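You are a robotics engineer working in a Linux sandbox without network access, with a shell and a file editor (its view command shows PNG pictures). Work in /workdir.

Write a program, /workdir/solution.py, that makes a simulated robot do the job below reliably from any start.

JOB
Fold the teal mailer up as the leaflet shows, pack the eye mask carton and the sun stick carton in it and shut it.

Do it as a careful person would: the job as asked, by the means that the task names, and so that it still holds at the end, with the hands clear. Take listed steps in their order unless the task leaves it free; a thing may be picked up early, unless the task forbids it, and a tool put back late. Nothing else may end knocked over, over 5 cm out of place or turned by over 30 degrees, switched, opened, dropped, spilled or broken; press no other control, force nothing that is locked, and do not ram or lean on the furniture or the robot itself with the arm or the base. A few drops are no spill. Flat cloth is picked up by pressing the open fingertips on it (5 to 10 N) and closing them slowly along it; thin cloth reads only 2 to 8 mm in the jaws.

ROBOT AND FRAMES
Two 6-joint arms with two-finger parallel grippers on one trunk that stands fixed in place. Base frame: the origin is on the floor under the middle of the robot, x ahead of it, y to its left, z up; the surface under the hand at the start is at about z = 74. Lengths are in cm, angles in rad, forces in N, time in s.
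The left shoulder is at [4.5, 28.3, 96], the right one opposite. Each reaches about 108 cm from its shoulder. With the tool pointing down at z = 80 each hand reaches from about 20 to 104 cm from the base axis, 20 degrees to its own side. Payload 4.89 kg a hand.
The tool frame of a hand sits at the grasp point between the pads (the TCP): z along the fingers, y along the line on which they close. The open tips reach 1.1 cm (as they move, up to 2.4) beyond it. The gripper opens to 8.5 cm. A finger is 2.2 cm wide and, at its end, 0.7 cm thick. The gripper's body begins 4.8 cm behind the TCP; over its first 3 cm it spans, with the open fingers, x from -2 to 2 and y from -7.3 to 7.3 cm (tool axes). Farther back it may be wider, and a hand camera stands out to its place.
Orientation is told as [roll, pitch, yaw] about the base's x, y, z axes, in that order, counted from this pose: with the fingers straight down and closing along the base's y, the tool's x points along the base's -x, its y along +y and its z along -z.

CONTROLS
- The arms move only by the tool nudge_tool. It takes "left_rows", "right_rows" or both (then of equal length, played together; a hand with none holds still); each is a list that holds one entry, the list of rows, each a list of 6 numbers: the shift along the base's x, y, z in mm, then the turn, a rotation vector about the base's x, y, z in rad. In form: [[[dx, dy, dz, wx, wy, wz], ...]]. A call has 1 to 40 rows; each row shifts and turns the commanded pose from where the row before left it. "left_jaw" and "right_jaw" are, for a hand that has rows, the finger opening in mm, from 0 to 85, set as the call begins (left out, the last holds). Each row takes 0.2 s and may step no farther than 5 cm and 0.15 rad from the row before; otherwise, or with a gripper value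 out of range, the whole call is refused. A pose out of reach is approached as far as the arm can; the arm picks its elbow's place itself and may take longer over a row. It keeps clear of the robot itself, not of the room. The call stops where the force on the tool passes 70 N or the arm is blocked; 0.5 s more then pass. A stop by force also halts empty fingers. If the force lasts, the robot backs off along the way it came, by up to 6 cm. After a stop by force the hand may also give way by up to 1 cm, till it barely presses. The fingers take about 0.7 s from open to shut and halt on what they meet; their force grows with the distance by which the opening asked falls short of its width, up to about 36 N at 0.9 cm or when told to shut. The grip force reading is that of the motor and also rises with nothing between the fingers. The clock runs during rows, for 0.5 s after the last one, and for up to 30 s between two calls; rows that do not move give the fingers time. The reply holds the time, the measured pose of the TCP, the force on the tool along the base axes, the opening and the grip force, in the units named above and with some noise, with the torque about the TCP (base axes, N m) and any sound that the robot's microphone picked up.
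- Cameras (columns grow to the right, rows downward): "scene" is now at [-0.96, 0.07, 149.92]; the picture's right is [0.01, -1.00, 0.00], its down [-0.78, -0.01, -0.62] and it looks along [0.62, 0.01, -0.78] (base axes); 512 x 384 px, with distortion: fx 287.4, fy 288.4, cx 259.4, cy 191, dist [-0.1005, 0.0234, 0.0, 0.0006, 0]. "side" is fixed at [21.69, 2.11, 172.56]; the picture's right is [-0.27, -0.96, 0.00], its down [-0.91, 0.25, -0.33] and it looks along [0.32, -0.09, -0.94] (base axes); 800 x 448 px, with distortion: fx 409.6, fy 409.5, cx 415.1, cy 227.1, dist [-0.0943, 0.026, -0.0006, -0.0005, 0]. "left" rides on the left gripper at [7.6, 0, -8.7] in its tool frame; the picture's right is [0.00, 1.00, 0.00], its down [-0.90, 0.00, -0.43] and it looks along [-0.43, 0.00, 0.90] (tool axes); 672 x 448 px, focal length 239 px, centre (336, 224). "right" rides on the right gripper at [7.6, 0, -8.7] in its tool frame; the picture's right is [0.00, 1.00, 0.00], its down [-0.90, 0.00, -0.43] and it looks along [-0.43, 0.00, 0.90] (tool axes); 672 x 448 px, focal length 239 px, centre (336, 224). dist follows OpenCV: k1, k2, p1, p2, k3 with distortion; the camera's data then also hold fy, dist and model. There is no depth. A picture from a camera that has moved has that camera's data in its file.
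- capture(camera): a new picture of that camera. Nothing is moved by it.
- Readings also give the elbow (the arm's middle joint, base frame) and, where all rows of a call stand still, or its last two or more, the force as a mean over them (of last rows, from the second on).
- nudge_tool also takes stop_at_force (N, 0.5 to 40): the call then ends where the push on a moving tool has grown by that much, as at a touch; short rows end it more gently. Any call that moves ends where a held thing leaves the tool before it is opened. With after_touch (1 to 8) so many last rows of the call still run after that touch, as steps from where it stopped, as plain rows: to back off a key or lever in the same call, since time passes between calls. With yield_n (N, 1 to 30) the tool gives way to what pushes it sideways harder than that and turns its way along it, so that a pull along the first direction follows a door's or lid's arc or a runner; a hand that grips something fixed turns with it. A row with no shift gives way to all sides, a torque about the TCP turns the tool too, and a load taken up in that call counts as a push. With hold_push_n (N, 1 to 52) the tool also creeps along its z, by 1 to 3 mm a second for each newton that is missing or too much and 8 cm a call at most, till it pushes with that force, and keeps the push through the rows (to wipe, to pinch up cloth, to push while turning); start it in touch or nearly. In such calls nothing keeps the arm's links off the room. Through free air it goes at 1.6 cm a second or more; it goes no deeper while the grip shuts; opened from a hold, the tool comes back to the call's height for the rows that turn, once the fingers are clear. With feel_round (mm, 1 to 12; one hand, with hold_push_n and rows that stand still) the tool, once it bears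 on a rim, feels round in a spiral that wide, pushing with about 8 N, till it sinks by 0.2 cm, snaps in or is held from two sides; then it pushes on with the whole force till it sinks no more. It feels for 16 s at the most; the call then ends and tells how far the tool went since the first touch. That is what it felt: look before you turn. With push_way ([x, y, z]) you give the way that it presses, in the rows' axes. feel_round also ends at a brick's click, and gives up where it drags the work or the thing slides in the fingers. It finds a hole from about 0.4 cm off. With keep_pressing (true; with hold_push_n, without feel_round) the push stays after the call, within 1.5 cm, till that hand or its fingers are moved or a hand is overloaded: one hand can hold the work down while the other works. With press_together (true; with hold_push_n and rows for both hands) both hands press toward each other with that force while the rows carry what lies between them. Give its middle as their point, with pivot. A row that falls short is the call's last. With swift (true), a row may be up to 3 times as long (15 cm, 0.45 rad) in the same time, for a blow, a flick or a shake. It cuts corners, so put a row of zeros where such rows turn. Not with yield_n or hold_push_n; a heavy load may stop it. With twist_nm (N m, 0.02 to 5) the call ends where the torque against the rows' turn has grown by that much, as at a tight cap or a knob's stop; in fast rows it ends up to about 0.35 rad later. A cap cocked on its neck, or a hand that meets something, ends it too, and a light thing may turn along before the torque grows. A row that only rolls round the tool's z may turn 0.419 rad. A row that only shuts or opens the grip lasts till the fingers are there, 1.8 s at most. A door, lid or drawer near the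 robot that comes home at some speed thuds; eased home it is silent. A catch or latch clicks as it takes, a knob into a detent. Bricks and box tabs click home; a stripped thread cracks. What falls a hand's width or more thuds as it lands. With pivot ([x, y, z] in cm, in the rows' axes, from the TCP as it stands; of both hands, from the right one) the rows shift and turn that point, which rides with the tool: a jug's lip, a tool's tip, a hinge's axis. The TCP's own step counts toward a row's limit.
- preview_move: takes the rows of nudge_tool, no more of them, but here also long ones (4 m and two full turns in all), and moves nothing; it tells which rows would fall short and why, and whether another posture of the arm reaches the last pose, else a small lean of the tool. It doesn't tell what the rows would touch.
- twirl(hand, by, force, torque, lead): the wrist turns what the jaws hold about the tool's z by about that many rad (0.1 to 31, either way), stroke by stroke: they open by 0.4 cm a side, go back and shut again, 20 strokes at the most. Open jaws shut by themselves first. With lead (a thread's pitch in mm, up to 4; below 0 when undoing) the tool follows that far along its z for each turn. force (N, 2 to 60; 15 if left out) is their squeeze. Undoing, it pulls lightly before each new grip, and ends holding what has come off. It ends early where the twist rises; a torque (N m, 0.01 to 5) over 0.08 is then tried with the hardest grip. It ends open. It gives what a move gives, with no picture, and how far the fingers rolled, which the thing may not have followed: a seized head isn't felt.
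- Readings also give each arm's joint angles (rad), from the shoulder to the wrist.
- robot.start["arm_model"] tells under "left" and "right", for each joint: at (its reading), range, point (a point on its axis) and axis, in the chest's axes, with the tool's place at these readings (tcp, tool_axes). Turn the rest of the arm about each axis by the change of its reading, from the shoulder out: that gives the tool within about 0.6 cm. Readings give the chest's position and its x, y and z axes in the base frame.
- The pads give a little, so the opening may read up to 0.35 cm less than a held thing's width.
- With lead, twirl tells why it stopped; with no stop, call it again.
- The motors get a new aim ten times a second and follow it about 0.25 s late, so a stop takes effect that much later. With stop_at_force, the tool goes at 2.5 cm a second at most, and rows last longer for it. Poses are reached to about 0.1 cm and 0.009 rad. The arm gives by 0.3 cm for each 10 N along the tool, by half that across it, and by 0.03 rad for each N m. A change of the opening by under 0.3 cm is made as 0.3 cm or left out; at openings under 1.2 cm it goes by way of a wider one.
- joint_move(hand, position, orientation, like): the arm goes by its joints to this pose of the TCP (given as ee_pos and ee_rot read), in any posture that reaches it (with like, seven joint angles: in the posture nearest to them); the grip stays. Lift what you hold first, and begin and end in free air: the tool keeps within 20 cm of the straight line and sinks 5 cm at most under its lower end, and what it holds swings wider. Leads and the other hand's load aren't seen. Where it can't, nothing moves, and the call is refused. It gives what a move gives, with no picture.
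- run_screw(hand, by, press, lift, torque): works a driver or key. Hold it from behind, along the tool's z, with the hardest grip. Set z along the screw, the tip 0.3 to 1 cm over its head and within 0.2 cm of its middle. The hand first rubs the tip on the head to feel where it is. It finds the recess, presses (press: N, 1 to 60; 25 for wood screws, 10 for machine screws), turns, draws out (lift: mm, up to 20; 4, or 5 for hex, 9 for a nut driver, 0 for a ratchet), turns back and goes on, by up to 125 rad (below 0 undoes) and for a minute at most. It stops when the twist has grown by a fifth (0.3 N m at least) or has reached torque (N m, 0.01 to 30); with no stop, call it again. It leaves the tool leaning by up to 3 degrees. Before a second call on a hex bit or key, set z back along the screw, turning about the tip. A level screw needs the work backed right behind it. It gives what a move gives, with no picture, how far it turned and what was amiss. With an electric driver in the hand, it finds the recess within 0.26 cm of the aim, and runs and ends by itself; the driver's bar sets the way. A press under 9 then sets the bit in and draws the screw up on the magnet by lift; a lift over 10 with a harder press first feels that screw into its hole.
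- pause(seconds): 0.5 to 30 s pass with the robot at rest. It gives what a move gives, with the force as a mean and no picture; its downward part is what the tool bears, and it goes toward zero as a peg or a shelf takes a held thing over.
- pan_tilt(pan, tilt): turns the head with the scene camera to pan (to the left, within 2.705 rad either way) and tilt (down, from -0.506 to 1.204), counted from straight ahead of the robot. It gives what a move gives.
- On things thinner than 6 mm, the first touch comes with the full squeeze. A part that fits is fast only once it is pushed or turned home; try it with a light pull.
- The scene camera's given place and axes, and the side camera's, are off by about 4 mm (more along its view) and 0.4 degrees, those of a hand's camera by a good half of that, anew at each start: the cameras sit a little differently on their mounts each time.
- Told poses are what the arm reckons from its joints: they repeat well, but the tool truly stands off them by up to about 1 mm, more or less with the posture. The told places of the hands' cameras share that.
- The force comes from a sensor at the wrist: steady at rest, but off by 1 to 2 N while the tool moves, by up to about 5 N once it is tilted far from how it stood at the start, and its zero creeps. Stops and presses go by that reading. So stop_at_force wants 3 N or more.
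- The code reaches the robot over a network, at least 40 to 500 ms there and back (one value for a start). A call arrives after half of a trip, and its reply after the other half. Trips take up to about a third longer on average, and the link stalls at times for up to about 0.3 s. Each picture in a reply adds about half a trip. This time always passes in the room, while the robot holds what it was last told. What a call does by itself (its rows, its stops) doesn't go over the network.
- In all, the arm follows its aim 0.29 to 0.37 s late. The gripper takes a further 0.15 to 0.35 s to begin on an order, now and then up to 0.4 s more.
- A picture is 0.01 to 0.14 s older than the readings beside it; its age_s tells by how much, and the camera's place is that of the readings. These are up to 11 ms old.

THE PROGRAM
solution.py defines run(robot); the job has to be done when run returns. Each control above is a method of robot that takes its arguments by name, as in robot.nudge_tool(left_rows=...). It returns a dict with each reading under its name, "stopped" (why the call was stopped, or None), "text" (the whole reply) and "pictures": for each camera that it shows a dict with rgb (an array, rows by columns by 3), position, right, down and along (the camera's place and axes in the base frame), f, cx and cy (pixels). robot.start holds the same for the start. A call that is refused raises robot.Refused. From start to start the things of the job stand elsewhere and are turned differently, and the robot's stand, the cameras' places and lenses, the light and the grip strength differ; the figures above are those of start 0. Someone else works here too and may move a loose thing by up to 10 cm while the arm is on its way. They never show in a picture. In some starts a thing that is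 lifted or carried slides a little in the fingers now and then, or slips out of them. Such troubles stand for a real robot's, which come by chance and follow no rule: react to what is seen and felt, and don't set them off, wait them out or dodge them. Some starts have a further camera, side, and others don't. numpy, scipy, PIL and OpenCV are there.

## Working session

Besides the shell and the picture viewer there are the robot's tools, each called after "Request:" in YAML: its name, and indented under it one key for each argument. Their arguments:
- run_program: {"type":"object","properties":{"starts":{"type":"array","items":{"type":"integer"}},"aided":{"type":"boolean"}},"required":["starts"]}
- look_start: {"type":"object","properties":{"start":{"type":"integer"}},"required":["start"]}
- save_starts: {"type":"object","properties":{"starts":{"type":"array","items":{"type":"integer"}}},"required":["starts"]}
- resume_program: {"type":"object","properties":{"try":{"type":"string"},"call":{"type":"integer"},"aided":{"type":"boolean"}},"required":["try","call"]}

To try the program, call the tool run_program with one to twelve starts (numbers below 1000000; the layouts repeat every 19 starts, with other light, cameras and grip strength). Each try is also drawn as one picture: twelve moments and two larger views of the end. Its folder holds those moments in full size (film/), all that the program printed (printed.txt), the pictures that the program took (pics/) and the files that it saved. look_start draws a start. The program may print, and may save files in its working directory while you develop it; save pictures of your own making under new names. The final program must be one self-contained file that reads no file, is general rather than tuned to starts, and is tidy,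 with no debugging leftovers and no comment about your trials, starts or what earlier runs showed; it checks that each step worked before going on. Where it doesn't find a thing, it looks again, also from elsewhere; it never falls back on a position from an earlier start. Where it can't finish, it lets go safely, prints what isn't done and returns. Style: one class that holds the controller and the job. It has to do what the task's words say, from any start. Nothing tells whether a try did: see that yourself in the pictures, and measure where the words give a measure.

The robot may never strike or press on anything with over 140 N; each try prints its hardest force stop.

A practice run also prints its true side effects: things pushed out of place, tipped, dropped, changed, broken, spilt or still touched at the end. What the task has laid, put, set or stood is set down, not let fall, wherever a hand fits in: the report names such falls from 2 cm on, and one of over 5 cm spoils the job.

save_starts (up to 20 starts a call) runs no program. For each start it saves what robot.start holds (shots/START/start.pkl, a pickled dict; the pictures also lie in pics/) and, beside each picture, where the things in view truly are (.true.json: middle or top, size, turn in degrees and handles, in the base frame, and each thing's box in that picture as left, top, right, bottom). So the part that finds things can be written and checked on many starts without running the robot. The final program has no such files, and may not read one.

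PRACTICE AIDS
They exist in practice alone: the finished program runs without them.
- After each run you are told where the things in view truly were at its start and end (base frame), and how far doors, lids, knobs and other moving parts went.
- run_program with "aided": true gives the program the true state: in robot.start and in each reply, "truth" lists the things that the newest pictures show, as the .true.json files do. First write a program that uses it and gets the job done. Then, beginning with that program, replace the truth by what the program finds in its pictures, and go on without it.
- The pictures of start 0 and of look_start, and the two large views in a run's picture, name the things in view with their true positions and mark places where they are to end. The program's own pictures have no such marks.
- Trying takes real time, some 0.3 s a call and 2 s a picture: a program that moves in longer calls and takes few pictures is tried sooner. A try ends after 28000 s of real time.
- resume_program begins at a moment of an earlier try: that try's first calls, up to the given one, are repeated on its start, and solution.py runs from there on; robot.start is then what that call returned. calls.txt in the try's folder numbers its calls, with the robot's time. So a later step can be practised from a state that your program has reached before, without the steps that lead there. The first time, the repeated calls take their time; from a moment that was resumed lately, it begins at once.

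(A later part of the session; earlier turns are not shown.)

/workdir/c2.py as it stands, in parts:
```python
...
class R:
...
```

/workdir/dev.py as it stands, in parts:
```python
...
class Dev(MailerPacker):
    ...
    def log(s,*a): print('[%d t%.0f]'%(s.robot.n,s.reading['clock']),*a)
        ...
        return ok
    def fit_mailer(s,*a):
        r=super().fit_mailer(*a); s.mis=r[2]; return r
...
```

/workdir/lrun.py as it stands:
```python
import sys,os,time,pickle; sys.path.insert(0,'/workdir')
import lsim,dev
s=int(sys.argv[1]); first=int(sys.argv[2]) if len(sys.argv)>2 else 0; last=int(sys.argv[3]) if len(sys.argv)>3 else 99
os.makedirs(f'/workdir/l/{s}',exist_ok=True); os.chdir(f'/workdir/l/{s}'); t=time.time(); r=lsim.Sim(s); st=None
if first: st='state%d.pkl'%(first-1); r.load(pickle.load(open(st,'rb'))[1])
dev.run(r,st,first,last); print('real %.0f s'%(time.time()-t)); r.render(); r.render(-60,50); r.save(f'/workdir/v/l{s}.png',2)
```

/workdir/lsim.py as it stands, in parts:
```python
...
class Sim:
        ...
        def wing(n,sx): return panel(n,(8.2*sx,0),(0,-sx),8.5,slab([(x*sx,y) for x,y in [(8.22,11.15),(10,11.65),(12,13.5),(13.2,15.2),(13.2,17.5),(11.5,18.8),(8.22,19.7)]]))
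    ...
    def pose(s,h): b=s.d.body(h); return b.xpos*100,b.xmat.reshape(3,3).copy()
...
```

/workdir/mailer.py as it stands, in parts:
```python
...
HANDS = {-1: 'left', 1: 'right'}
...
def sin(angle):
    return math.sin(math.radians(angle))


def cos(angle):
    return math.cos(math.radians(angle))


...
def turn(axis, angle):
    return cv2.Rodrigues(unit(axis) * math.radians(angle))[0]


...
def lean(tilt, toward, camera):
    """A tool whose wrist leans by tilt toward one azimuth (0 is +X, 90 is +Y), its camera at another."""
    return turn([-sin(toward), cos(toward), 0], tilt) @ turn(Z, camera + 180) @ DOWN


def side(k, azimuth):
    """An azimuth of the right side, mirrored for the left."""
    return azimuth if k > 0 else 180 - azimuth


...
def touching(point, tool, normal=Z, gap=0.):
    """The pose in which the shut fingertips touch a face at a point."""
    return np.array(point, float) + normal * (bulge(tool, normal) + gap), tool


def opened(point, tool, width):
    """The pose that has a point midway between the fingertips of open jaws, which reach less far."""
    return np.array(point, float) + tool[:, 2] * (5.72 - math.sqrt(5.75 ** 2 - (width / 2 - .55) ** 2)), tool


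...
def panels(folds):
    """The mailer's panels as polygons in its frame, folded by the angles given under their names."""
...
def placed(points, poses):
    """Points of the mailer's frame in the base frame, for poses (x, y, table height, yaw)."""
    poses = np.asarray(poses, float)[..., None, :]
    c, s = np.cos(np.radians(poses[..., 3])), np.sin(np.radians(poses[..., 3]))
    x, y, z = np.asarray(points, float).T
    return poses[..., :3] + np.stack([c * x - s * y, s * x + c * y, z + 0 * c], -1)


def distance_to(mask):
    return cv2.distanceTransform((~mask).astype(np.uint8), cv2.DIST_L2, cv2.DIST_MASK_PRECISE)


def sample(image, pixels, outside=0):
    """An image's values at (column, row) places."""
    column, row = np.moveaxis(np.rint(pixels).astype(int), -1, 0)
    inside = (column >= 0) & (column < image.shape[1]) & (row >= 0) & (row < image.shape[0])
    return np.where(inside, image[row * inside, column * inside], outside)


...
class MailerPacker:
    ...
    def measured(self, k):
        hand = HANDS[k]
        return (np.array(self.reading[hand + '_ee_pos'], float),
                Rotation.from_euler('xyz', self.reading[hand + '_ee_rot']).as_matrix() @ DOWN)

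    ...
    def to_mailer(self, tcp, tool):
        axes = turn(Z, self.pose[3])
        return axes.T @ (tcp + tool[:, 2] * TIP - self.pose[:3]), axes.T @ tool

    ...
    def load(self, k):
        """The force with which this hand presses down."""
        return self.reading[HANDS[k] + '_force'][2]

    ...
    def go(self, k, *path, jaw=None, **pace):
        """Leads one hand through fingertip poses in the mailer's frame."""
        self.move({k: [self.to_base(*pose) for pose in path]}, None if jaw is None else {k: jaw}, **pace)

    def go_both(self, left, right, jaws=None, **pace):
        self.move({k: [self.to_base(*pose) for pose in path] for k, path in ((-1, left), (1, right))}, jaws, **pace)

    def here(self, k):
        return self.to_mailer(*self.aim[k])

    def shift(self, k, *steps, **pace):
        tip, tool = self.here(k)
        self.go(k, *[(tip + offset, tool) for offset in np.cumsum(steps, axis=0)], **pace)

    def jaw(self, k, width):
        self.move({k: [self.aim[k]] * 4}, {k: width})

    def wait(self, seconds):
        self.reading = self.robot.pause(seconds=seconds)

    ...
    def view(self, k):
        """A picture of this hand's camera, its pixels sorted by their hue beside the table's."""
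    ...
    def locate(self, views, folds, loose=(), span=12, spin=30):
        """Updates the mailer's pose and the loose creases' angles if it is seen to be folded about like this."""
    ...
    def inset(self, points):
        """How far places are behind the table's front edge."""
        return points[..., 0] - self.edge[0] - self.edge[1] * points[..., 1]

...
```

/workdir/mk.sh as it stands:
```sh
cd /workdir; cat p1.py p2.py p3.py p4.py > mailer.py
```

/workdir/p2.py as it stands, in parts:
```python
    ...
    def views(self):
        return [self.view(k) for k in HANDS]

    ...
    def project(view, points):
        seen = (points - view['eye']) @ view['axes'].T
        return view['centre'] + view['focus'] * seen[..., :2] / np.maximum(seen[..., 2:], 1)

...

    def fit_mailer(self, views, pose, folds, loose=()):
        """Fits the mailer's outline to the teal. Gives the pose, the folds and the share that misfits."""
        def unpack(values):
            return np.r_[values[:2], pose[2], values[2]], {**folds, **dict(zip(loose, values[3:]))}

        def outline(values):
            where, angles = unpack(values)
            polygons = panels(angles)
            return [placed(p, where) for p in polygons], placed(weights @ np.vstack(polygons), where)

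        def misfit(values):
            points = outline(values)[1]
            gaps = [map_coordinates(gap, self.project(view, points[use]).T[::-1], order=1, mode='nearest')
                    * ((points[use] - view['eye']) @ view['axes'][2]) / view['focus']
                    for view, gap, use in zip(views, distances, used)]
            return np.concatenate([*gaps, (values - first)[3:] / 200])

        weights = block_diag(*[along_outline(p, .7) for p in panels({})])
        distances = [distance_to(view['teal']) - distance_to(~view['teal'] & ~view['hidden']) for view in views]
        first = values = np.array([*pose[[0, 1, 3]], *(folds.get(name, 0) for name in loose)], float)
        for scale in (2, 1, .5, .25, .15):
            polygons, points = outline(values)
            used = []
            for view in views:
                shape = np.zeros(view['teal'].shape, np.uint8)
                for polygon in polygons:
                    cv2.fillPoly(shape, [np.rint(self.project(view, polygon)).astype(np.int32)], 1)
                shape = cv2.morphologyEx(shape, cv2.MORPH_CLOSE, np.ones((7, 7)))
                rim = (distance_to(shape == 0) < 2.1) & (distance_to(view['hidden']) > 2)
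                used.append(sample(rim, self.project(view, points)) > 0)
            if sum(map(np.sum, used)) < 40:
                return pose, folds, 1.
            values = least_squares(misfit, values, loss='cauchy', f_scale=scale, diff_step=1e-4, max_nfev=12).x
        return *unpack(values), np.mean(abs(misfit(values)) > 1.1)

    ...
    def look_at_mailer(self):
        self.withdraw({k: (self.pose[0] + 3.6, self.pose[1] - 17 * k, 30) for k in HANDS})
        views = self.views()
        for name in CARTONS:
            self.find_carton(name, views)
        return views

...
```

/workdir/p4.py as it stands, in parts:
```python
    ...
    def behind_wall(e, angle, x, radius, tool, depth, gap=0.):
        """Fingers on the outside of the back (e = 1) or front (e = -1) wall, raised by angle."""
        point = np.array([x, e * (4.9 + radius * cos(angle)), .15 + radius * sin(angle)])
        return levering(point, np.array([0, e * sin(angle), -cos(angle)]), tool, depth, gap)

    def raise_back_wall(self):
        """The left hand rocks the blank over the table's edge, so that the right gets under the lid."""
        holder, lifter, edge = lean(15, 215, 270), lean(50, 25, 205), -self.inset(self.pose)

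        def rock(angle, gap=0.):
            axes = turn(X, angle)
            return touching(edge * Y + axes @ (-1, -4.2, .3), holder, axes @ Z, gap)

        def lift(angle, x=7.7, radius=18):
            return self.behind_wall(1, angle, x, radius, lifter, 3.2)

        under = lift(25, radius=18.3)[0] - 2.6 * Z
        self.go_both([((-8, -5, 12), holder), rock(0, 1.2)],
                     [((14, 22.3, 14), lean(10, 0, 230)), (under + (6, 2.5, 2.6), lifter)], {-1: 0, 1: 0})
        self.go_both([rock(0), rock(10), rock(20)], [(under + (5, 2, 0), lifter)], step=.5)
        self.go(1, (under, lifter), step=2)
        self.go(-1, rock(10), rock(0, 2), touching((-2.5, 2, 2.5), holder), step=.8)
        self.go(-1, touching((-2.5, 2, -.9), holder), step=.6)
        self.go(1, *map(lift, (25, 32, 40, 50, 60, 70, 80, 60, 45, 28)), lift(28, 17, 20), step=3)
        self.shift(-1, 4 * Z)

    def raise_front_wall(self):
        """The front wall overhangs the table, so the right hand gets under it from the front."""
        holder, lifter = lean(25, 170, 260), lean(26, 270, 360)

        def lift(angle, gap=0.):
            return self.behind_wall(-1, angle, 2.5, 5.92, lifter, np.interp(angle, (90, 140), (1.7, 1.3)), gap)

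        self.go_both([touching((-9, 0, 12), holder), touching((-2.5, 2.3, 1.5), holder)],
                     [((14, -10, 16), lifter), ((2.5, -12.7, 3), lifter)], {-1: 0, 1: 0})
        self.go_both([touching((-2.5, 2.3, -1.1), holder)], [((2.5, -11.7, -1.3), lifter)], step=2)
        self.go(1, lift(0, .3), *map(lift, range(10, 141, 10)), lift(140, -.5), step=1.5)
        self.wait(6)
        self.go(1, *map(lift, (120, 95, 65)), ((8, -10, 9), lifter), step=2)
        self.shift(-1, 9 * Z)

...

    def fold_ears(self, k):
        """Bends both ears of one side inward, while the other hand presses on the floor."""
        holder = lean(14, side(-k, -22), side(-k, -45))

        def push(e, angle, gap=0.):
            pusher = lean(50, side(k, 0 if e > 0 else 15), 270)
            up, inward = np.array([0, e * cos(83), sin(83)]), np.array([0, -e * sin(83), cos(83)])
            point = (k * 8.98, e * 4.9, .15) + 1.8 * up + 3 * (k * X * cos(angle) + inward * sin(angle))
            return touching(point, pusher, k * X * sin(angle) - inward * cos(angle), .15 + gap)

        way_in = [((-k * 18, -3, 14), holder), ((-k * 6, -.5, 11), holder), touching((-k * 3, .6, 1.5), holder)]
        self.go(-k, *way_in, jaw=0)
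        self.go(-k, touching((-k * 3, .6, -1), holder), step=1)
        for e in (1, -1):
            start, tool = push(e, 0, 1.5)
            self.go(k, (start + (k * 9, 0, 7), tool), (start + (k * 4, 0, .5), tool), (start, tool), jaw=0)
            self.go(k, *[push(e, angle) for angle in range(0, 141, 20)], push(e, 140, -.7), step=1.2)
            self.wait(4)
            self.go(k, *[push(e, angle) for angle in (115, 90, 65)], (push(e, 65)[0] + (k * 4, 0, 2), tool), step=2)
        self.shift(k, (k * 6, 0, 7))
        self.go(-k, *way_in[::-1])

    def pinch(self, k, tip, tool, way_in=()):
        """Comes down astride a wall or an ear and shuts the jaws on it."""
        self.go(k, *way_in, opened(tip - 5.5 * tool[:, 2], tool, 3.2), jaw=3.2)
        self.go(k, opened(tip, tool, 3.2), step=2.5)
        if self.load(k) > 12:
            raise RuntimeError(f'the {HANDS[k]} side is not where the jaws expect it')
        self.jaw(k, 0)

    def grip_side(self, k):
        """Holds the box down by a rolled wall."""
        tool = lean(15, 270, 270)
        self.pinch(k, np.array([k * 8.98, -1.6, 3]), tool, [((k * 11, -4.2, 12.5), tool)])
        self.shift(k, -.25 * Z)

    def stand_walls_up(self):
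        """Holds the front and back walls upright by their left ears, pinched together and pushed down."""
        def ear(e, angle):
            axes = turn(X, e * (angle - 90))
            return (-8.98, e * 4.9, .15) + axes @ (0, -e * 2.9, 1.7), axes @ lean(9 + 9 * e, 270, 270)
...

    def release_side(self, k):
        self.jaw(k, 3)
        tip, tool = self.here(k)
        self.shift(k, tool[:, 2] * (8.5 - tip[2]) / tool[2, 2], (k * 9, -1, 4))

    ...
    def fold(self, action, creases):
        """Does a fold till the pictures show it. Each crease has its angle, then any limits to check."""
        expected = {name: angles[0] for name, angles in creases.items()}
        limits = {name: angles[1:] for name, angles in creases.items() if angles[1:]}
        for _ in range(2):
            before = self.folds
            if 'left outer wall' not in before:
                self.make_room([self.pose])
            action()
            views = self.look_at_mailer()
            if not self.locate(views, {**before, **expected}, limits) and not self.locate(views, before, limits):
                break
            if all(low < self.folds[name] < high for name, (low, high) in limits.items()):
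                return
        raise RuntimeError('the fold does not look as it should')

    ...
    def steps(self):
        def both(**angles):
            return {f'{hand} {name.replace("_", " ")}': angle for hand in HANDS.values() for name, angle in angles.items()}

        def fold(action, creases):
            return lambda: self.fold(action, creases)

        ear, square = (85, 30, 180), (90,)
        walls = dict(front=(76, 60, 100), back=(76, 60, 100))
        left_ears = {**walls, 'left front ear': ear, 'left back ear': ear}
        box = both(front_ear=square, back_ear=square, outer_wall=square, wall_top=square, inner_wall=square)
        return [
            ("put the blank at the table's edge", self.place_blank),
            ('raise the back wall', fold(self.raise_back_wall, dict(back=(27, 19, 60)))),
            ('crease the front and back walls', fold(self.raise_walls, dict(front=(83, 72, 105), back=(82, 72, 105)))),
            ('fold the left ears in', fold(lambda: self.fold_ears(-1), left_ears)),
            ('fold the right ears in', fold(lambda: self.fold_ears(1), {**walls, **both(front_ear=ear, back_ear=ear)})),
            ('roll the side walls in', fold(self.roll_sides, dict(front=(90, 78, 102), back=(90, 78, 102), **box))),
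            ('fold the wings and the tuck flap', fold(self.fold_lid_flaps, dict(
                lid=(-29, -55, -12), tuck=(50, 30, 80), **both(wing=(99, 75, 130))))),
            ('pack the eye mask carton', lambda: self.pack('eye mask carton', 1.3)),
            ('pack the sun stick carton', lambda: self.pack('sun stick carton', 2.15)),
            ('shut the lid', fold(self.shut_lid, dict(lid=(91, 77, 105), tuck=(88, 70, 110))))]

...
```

```bash
cd /workdir; python - <<'E'
s=open('p4.py').read()
a=s.index("    def raise_back_wall(self):"); b=s.index("    def raise_front_wall(self):")
s=s[:a]+'''    def raise_back_wall(self):
        """The left hand rocks the blank over the table's edge, so that the right gets under the lid."""
        holder, lifter, edge, width = lean(18, 180, 0), lean(50, 25, 205), -self.inset(self.pose), 6.6

        def rock(angle, height):
            axes = turn(X, angle)
            return opened(edge * Y + axes @ (-1, 1.1, .64 + height), axes @ holder, width)

        def lift(angle, x=7.7, radius=18):
            return self.behind_wall(1, angle, x, radius, lifter, 3.2)

        under = lift(25, radius=18.3)[0]
        self.go_both([((-8, edge, 12), holder), rock(0, 1.5)],
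                     [((14, 22.3, 14), lean(10, 0, 230)), (under + (6, 2.5, 0), lifter)], {-1: width, 1: 0})
        self.go_both([rock(0, -.5), rock(20, -.5)], [(under + (5, 2, -2), lifter)], step=.7, swing=.07)
        self.go(1, (under - 2 * Z, lifter), (under, lifter), step=2)
        self.go(-1, rock(10, -.5), rock(-1, -.7), step=.5, swing=.06)
        self.go(1, *map(lift, (30, 40, 50, 60, 67, 74)), step=3)
        self.wait(3)
        self.go(1, *map(lift, (60, 45, 28)), lift(28, 17, 20), step=3)
        self.shift(-1, 3.5 * Z)

'''+s[b:]
a=s.index("    def fold_ears(self, k):"); b=s.index("    def release_side(self")
s=s[:a]+'''    def fold_ears(self, k):
        """Bends both ears of one side inward, while the other hand presses on the floor.

        That opens the walls a little, so each is nudged back: the front one itself, the back one by the wing."""
        holder, pushers = lean(14, side(-k, -22), side(-k, -45)), {1: lean(50, side(k, 0), 270), -1: lean(50, side(k, 15), 270)}

        def push(e, angle, gap=0.):
            up, inward = np.array([0, e * cos(83), sin(83)]), np.array([0, -e * sin(83), cos(83)])
            point = (k * 8.98, e * 4.9, .15) + 1.8 * up + 3 * (k * X * cos(angle) + inward * sin(angle))
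            return touching(point, pushers[e], k * X * sin(angle) - inward * cos(angle), .15 + gap)

        def nudge(e, angle, out=0.):
            x, radius = (10.5, 11) if e > 0 else (8, 4.3)
            return self.behind_wall(e, angle, k * (x + out), radius, pushers[e], 0)

        way_in = [((-k * 18, -3, 14), holder), ((-k * 6, -.5, 11), holder), touching((-k * 3, .6, 1.5), holder)]
        self.go(-k, *way_in, jaw=0)
        self.go(-k, touching((-k * 3, .6, -1), holder), step=1)
        for e in (1, -1):
            start, tool = push(e, 0, 1.5)
            self.go(k, (start + (k * 9, 0, 7), tool), (start + (k * 4, 0, .5), tool), (start, tool), jaw=0)
            self.go(k, *[push(e, angle) for angle in range(0, 141, 20)], push(e, 140, -.7), step=1.2)
            self.wait(4)
            self.go(k, *[push(e, angle) for angle in (115, 90, 65)], (push(e, 65)[0] + (k * 4, 0, 2), tool), step=2)
        if k > 0:
            for e in (-1, 1):
                self.go(k, nudge(e, 90, 6), nudge(e, 66, 6), nudge(e, 66))
                self.go(k, nudge(e, 87.5 - e), nudge(e, 87.5 - e), nudge(e, 72), nudge(e, 72, 6), step=1.2)
        self.shift(k, (k * 4, 0, 5))
        self.go(-k, *way_in[::-1])

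    def pinch(self, k, y, z, tilt):
        """Comes down astride the ears or the rolled wall of one side and shuts the jaws on them."""
        tip, tool = np.array([k * 8.98, y, z]), lean(tilt, 270, 270)
        self.go(k, opened(tip - 10 * tool[:, 2] + k * X, tool, 3.2), opened(tip - 5.5 * tool[:, 2], tool, 3.2), jaw=3.2)
        self.go(k, opened(tip, tool, 3.2), step=2.5)
        if self.load(k) > 12:
            raise RuntimeError(f'the {HANDS[k]} side is not where the jaws expect it')
        self.jaw(k, 0)
        self.go(k, (tip, tool))

    def grip_side(self, k):
        """Holds the box down by a rolled wall."""
        self.pinch(k, -1.6, 3, 15)
        self.shift(k, -.25 * Z)

    def stand_walls_up(self):
        """Holds the front and back walls upright by their left ears, pinched together and pushed down."""
        def height():
            return self.to_mailer(*self.measured(-1))[0][2]

        for _ in range(3):
            self.pinch(-1, .1, 1.7, 6)
            for _ in range(4):
                if height() > 1 and self.load(-1) < 36:
                    self.shift(-1, max(-1, .7 - height()) * Z, step=.3)
            self.shift(-1, (height() - .45 - self.here(-1)[0][2]) * Z)
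            seen = self.locate([self.view(1)], {**self.folds, 'front': 88, 'back': 88}, ['front', 'back'], 0, 0)
            if seen and min(self.folds['front'], self.folds['back']) > 85.5:
                return
            self.jaw(-1, 3.2)
        raise RuntimeError('the front and back walls could not be held upright')

'''+s[b:]
s=s.replace("dict(back=(27, 19, 60))","dict(back=(27, 18, 60), lid=(0, -12, 12))")
open('p4.py','w').write(s)
E
sh mk.sh; python lrun.py 8 1 6 | cut -c1-200;  cat l/8/trace.txt | sed -n '1,9p;58,92p'
```

```text
[11 t76] locate 1 mis 0.00 (44.6 -0.0 73.99 -89.8) err -0.01 0.07 -0.0 B=36/36 lid=-0/-0
[11 t76] == 1 raise the back wall Fmax 19 2
##  B=36 |  | 
[27 t122] locate 1 mis 0.00 (44.3 -0.0 73.99 -90.6) err 0.02 0.09 -0.1 B=85/85 F=83/85
[27 t122] == 2 crease the front and back walls Fmax 32 10
##  F=85 B=85 |  | 
[42 t154] locate 1 mis 0.00 (44.5 -0.0 73.99 -91.5) err 0.01 0.10 0.0 B=75/75 F=74/75 LFe=87/91 LBe=88/88
[42 t154] == 3 fold the left ears in Fmax 2 32
##  F=75 B=75 |  | 
[61 t194] locate 1 mis 0.00 (44.5 -0.0 73.99 -91.5) err 0.01 0.09 -0.0 B=86/86 F=84/87 LFe=28/90 LBe=50/88 RFe=15/90 RBe=33/90
[80 t235] locate 1 mis 0.00 (44.5 -0.0 73.99 -91.5) err 0.01 0.07 -0.0 B=86/86 F=84/87 LFe=28/90 LBe=50/87 RFe=15/93 RBe=52/93
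[80 t235] == 4 fold the right ears in Fmax 32 2
##  F=87 B=86 |  | 
Stopped: the fold does not look as it should. Not done: fold the right ears in; roll the side walls in
real 40 s
1 t58 L694 l(-0.8 -0.7 1.5)F(-0 -0 -0)w6.6 r(12.0 23.9 4.8)F(0 -0 -0)w0.0 | box 0.1 0.0 0 t0 
2 t60 L696 l(-0.8 -0.7 0.3)F(0 -3 11)w6.7 r(11.0 23.4 2.8)F(-0 -0 -0)w0.0 | box 0.1 -0.1 0 t20 
3 t62 L697 l(-0.8 -0.7 0.3)F(0 -3 11)w6.7 r(6.0 21.4 4.8)F(-0 -0 -0)w0.0 | box 0.1 -0.1 0 t20 
4 t64 L698 l(-0.8 -0.7 0.0)F(0 -1 19)w6.7 | box 0.1 -0.0 0 t0 B=19 lid=9
5 t66 L699 l(-0.8 -0.7 0.0)F(0 -1 19)w6.7 r(5.5 10.5 14.9)F(0 1 -0)w0.0 | box 0.1 -0.0 0 t0 B=71 tuck=2
6 t69 L700 l(-0.8 -0.7 0.0)F(0 -1 19)w6.7 | box 0.1 -0.0 0 t0 
7 t71 L701 l(-0.8 -0.7 0.0)F(0 -1 19)w6.7 r(15.2 22.5 6.5)F(-0 -0 -0)w0.0 | box 0.1 -0.0 0 t0 B=36 lid=0
8 t72 L702 l(-0.8 -0.7 2.8)F(0 0 -0)w6.6 | box 0.1 -0.0 0 t0 
9 t76 L426 l(-17.0 3.7 27.6)F(0 -0 -0)w0.0 r(17.0 3.5 27.6)F(-0 0 -0)w0.0 | box 0.1 -0.0 0 t0 
66 t208 L767 l(-3.0 0.6 0.6)F(0 0 32)w0.0 | box 0.1 -0.0 0 t0 
67 t210 L768 l(-3.0 0.6 0.6)F(0 0 32)w0.0 r(15.2 2.9 4.2)F(-0 -0 -0)w0.0 | box 0.1 -0.0 0 t0 RBe=93
68 t211 L765 l(-3.0 0.6 0.6)F(0 0 32)w0.0 r(12.0 -7.9 1.6)F(0 -0 -0)w0.0 | box 0.1 -0.0 0 t0 
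69 t214 L766 l(-3.0 0.6 0.6)F(0 0 32)w0.0 r(7.0 -2.9 2.2)F(1 1 0)w0.0 | box 0.1 -0.0 0 t0 F=78 RFe=148
70 t218 L767 l(-3.0 0.6 0.6)F(-0 0 32)w0.0 | box 0.1 -0.0 0 t0 
71 t220 L768 l(-3.0 0.6 0.6)F(-0 0 32)w0.0 r(15.3 -2.9 4.2)F(-0 0 -0)w0.0 | box 0.1 -0.0 0 t0 RFe=93
72 t221 L771 l(-3.0 0.6 0.6)F(-0 0 32)w0.0 r(8.5 -8.0 3.9)F(0 0 -0)w0.0 | box 0.1 -0.0 0 t0 
73 t224 L772 l(-3.0 0.6 0.6)F(-0 0 32)w0.0 r(14.4 -7.6 4.1)F(-0 0 -0)w0.0 | box 0.1 -0.0 0 t0 F=87
74 t226 L771 l(-3.0 0.6 0.6)F(-0 0 32)w0.0 r(10.8 10.7 9.8)F(0 -0 -0)w0.0 | box 0.1 -0.0 0 t0 
75 t229 L772 l(-3.0 0.6 0.6)F(-0 0 32)w0.0 r(16.7 9.6 10.3)F(-0 -0 -0)w0.0 | box 0.1 -0.0 0 t0 B=86 LBe=87
76 t230 L773 l(-3.0 0.6 0.6)F(-0 0 32)w0.0 r(20.7 9.6 15.3)F(-0 0 -0)w0.0 | box 0.1 -0.0 0 t0 
77 t232 L774 l(-18.0 -3.0 14.0)F(0 0 -0)w0.0 | box 0.1 -0.0 0 t0 
78 t235 L426 l(-17.1 3.1 27.6)F(-0 -0 -0)w0.0 r(16.9 4.1 27.6)F(0 0 -0)w0.0 | box 0.1 -0.0 0 t0 
81 t236 L1002 l(-17.1 3.1 27.6)F(0 -0 -0)w1.0 | box 0.1 -0.0 0 t0 
82 t237 L1004 l(-17.1 3.1 29.6)F(0 -0 -0)w1.0 | box 0.1 -0.0 0 t0 LFe=90
83 t239 L1002 r(16.9 4.0 27.6)F(0 -0 -0)w1.0 | box 0.1 -0.0 0 t0 
84 t240 L1004 r(16.9 4.0 29.6)F(0 -0 -0)w1.0 | box 0.1 -0.0 0 t0 
```

```bash
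cd /workdir; python - <<'E'
s=open('p4.py').read()
s=s.replace("rock(10, -.5), rock(-1, -.7)","rock(10, -.5), rock(-1, -.52)")
s=s.replace("""            if all(low < self.folds[name] < high for name, (low, high) in limits.items()):
                return
""","""            if all(low < self.folds[name] < high for name, (low, high) in limits.items()) \\
                    and not any(self.lies_flat(views, name) for name in expected if name not in limits):
                return
""")
s=s.replace("""        ear, square = (85, 30, 180), (90,)
        walls = dict(front=(76, 60, 100), back=(76, 60, 100))
        left_ears = {**walls, 'left front ear': ear, 'left back ear': ear}
""","""        ear, square = (85,), (90,)
        left_ears = {'front': (75, 60, 100), 'back': (75, 60, 100), 'left front ear': ear, 'left back ear': ear}
        right_ears = {'front': (81, 74, 100), 'back': (81, 74, 100), 'right front ear': ear, 'right back ear': ear}
""").replace("{**walls, **both(front_ear=ear, back_ear=ear)}","right_ears")
open('p4.py','w').write(s)
s=open('p2.py').read()
s=s.replace("""    def fit_mailer(self""","""    def silhouette(self, view, pose, folds):
        shape = np.zeros(view['teal'].shape, np.uint8)
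        for polygon in panels(folds):
            cv2.fillPoly(shape, [np.rint(self.project(view, placed(polygon, pose))).astype(np.int32)], 1)
        return cv2.morphologyEx(shape, cv2.MORPH_CLOSE, np.ones((7, 7))) > 0

    def lies_flat(self, views, crease):
        \"\"\"Whether teal shows where it could only be if this crease were not folded.\"\"\"
        seen = np.concatenate([view['teal'][self.silhouette(view, self.pose, {**self.folds, crease: 0})
                                            & (distance_to(self.silhouette(view, self.pose, self.folds)) > 3)]
                               for view in views])
        return seen.sum() > 15 + .5 * len(seen)

    def fit_mailer(self""")
s=s.replace("""            where, angles = unpack(values)
            polygons = panels(angles)
            return [placed(p, where) for p in polygons], placed(weights @ np.vstack(polygons), where)
""","""            where, angles = unpack(values)
            return placed(weights @ np.vstack(panels(angles)), where)
""").replace("points = outline(values)[1]","points = outline(values)")
a=s.index("            polygons, points = outline(values)"); b=s.index("            if sum(map(np.sum, used)) < 40:")
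s=s[:a]+"""            used = []
            for view in views:
                rim = (distance_to(~self.silhouette(view, *unpack(values))) < 2.1) & (distance_to(view['hidden']) > 2)
                used.append(sample(rim, self.project(view, outline(values))) > 0)
"""+s[b:]
s=s.replace("(self.pose[0] + 3.6, self.pose[1] - 17 * k, 30)","(self.pose[0] + 5.5 + 2 * k, self.pose[1] - 17 * k, 30)")
open('p2.py','w').write(s)
d=open('dev.py').read()
d=d.replace("    def fit_mailer(s,*a):","""    def lies_flat(s,views,c):
        r=super().lies_flat(views,c)
        if r: s.log('FLAT',c)
        return r
    def fit_mailer(s,*a):""")
open('dev.py','w').write(d)
E
sh mk.sh; python lrun.py 8 1 10 | cut -c1-200; grep -n "L79[0-9]\|L80[0-9]" l/8/trace.txt | head -12
cat > c11.py <<'E'
from c3 import *
import glob
ST=pickle.load(open('/workdir/shots/3/start.pkl','rb'))
for fn in sorted(glob.glob(sys.argv[1])):
    d=pickle.load(open(fn,'rb')); A=d['truth'][1]
    if A.get('front',0)<60 or A.get('left outer wall',0)>20: continue
    b=MailerPacker(R(ST,dict(d['pics']))); b.camera_error=d['err']; V=b.views(); b.pose=d['pose']; E=[f'{h} {e} ear' for h in('left','right') for e in('front','back')]
    b.folds={**d['folds'],**{e:85 for e in E}}
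    def sc(c):
        seen=np.concatenate([v['teal'][b.silhouette(v,b.pose,{**b.folds,c:0})&(distance_to(b.silhouette(v,b.pose,b.folds))>3)] for v in V]); return '%d/%d'%(seen.sum(),len(seen))
    print(fn[5:],' '.join('%.0f:%s%s'%(A[e],sc(e),'*' if b.lies_flat(V,e) else '') for e in E))
E
python c11.py 'runs/034_start[23][1-4]/look*.pkl'
```

```text
[11 t76] locate 1 mis 0.00 (44.6 -0.1 73.99 -89.8) err 0.01 0.05 -0.0 B=36/36 lid=-0/-0
[11 t76] == 1 raise the back wall Fmax 14 2
##  B=36 |  | 
[27 t122] locate 1 mis 0.00 (44.4 -0.0 73.99 -90.5) err 0.02 0.07 0.0 B=85/85 F=84/85
[27 t122] == 2 crease the front and back walls Fmax 32 10
##  F=85 B=85 |  | 
[42 t154] locate 1 mis 0.00 (44.5 -0.0 73.99 -91.5) err 0.03 0.09 0.1 B=75/75 F=74/75
[42 t154] == 3 fold the left ears in Fmax 2 32
##  F=75 B=75 |  | 
[61 t194] locate 1 mis 0.00 (44.5 -0.1 73.99 -91.6) err 0.01 0.07 0.0 B=86/86 F=84/87
[61 t194] == 4 fold the right ears in Fmax 32 2
##  F=87 B=86 |  | 
[69 t202] locate 1 mis 0.00 (44.5 0.0 73.99 -91.6) err 0.02 0.05 -0.0 B=91/93 F=91/92
   call 75 STOP force
[75 t217] == 5 roll the side walls in Fmax 18 15
##  F=93 B=82 | l.box~lid:1.0 Lw~l.box:0.7 | 
Stopped: force. Not done: roll the side walls in; fold the wings and the tuck flap; pack the eye mask carton; pack the sun stick carton; shut the lid
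real 43 s
56:64 t198 L790 l(-9.0 0.1 1.6)F(-0 0 -0)w0.3 | box -0.0 -0.0 0 t0 
57:65 t199 L791 l(-9.0 0.1 1.7)F(0 0 -1)w0.3 | box -0.0 -0.0 0 t0 
58:66 t200 L807 l(-9.0 0.0 1.3)F(-0 -1 14)w0.3 | box -0.0 -0.0 -0 t0 F=89 B=90 LFe=90
59:67 t201 L807 l(-9.0 0.0 0.9)F(-0 -2 18)w0.3 | box -0.0 -0.0 -0 t0 F=92 B=94 lid=-3
60:68 t202 L808 l(-9.0 0.0 0.8)F(-0 -1 11)w0.3 | box -0.0 -0.0 -0 t0 
034_start22/look06.pkl -1:112/184* -1:335/413* -1:107/152* -1:319/392*
034_start22/look07.pkl 85:0/433 85:0/564 -1:366/402* -1:477/572*
034_start22/look08.pkl 85:0/434 85:0/519 85:0/389 84:0/507
034_start24/look06.pkl -1:90/157 -1:333/409* -1:110/148* -1:343/405*
034_start24/look07.pkl 86:0/435 85:0/528 -1:365/396* -1:445/527*
034_start24/look08.pkl 86:0/455 85:0/520 85:0/452 83:0/525
034_start31/look08.pkl -1:86/146 -1:340/412* -1:120/148* -1:314/403*
034_start31/look09.pkl 86:0/449 84:0/552 -1:427/458* -1:461/551*
034_start31/look10.pkl 86:0/398 84:0/554 85:0/421 84:0/549
034_start34/look06.pkl -1:123/189* -1:346/405* -1:112/144* -1:339/411*
034_start34/look07.pkl 85:0/432 85:0/550 -1:350/377* -1:465/563*
034_start34/look08.pkl 85:0/396 85:0/547 85:0/372 84:0/563
```

```bash
cd /workdir && wc -l p1.py p2.py p3.py p4.py mailer.py && cat mk.sh solution.py devsol.py
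```

```text
   271 p1.py
   180 p2.py
   229 p3.py
   372 p4.py
  1052 mailer.py
  2104 total
cd /workdir; cat p1.py p2.py p3.py p4.py > mailer.py
import sys; sys.path.insert(0,'/workdir')
import dev
def run(robot): dev.real(robot,count=1)
import sys; sys.path.insert(0,'/workdir')
import dev
def run(robot): dev.real(robot)
```

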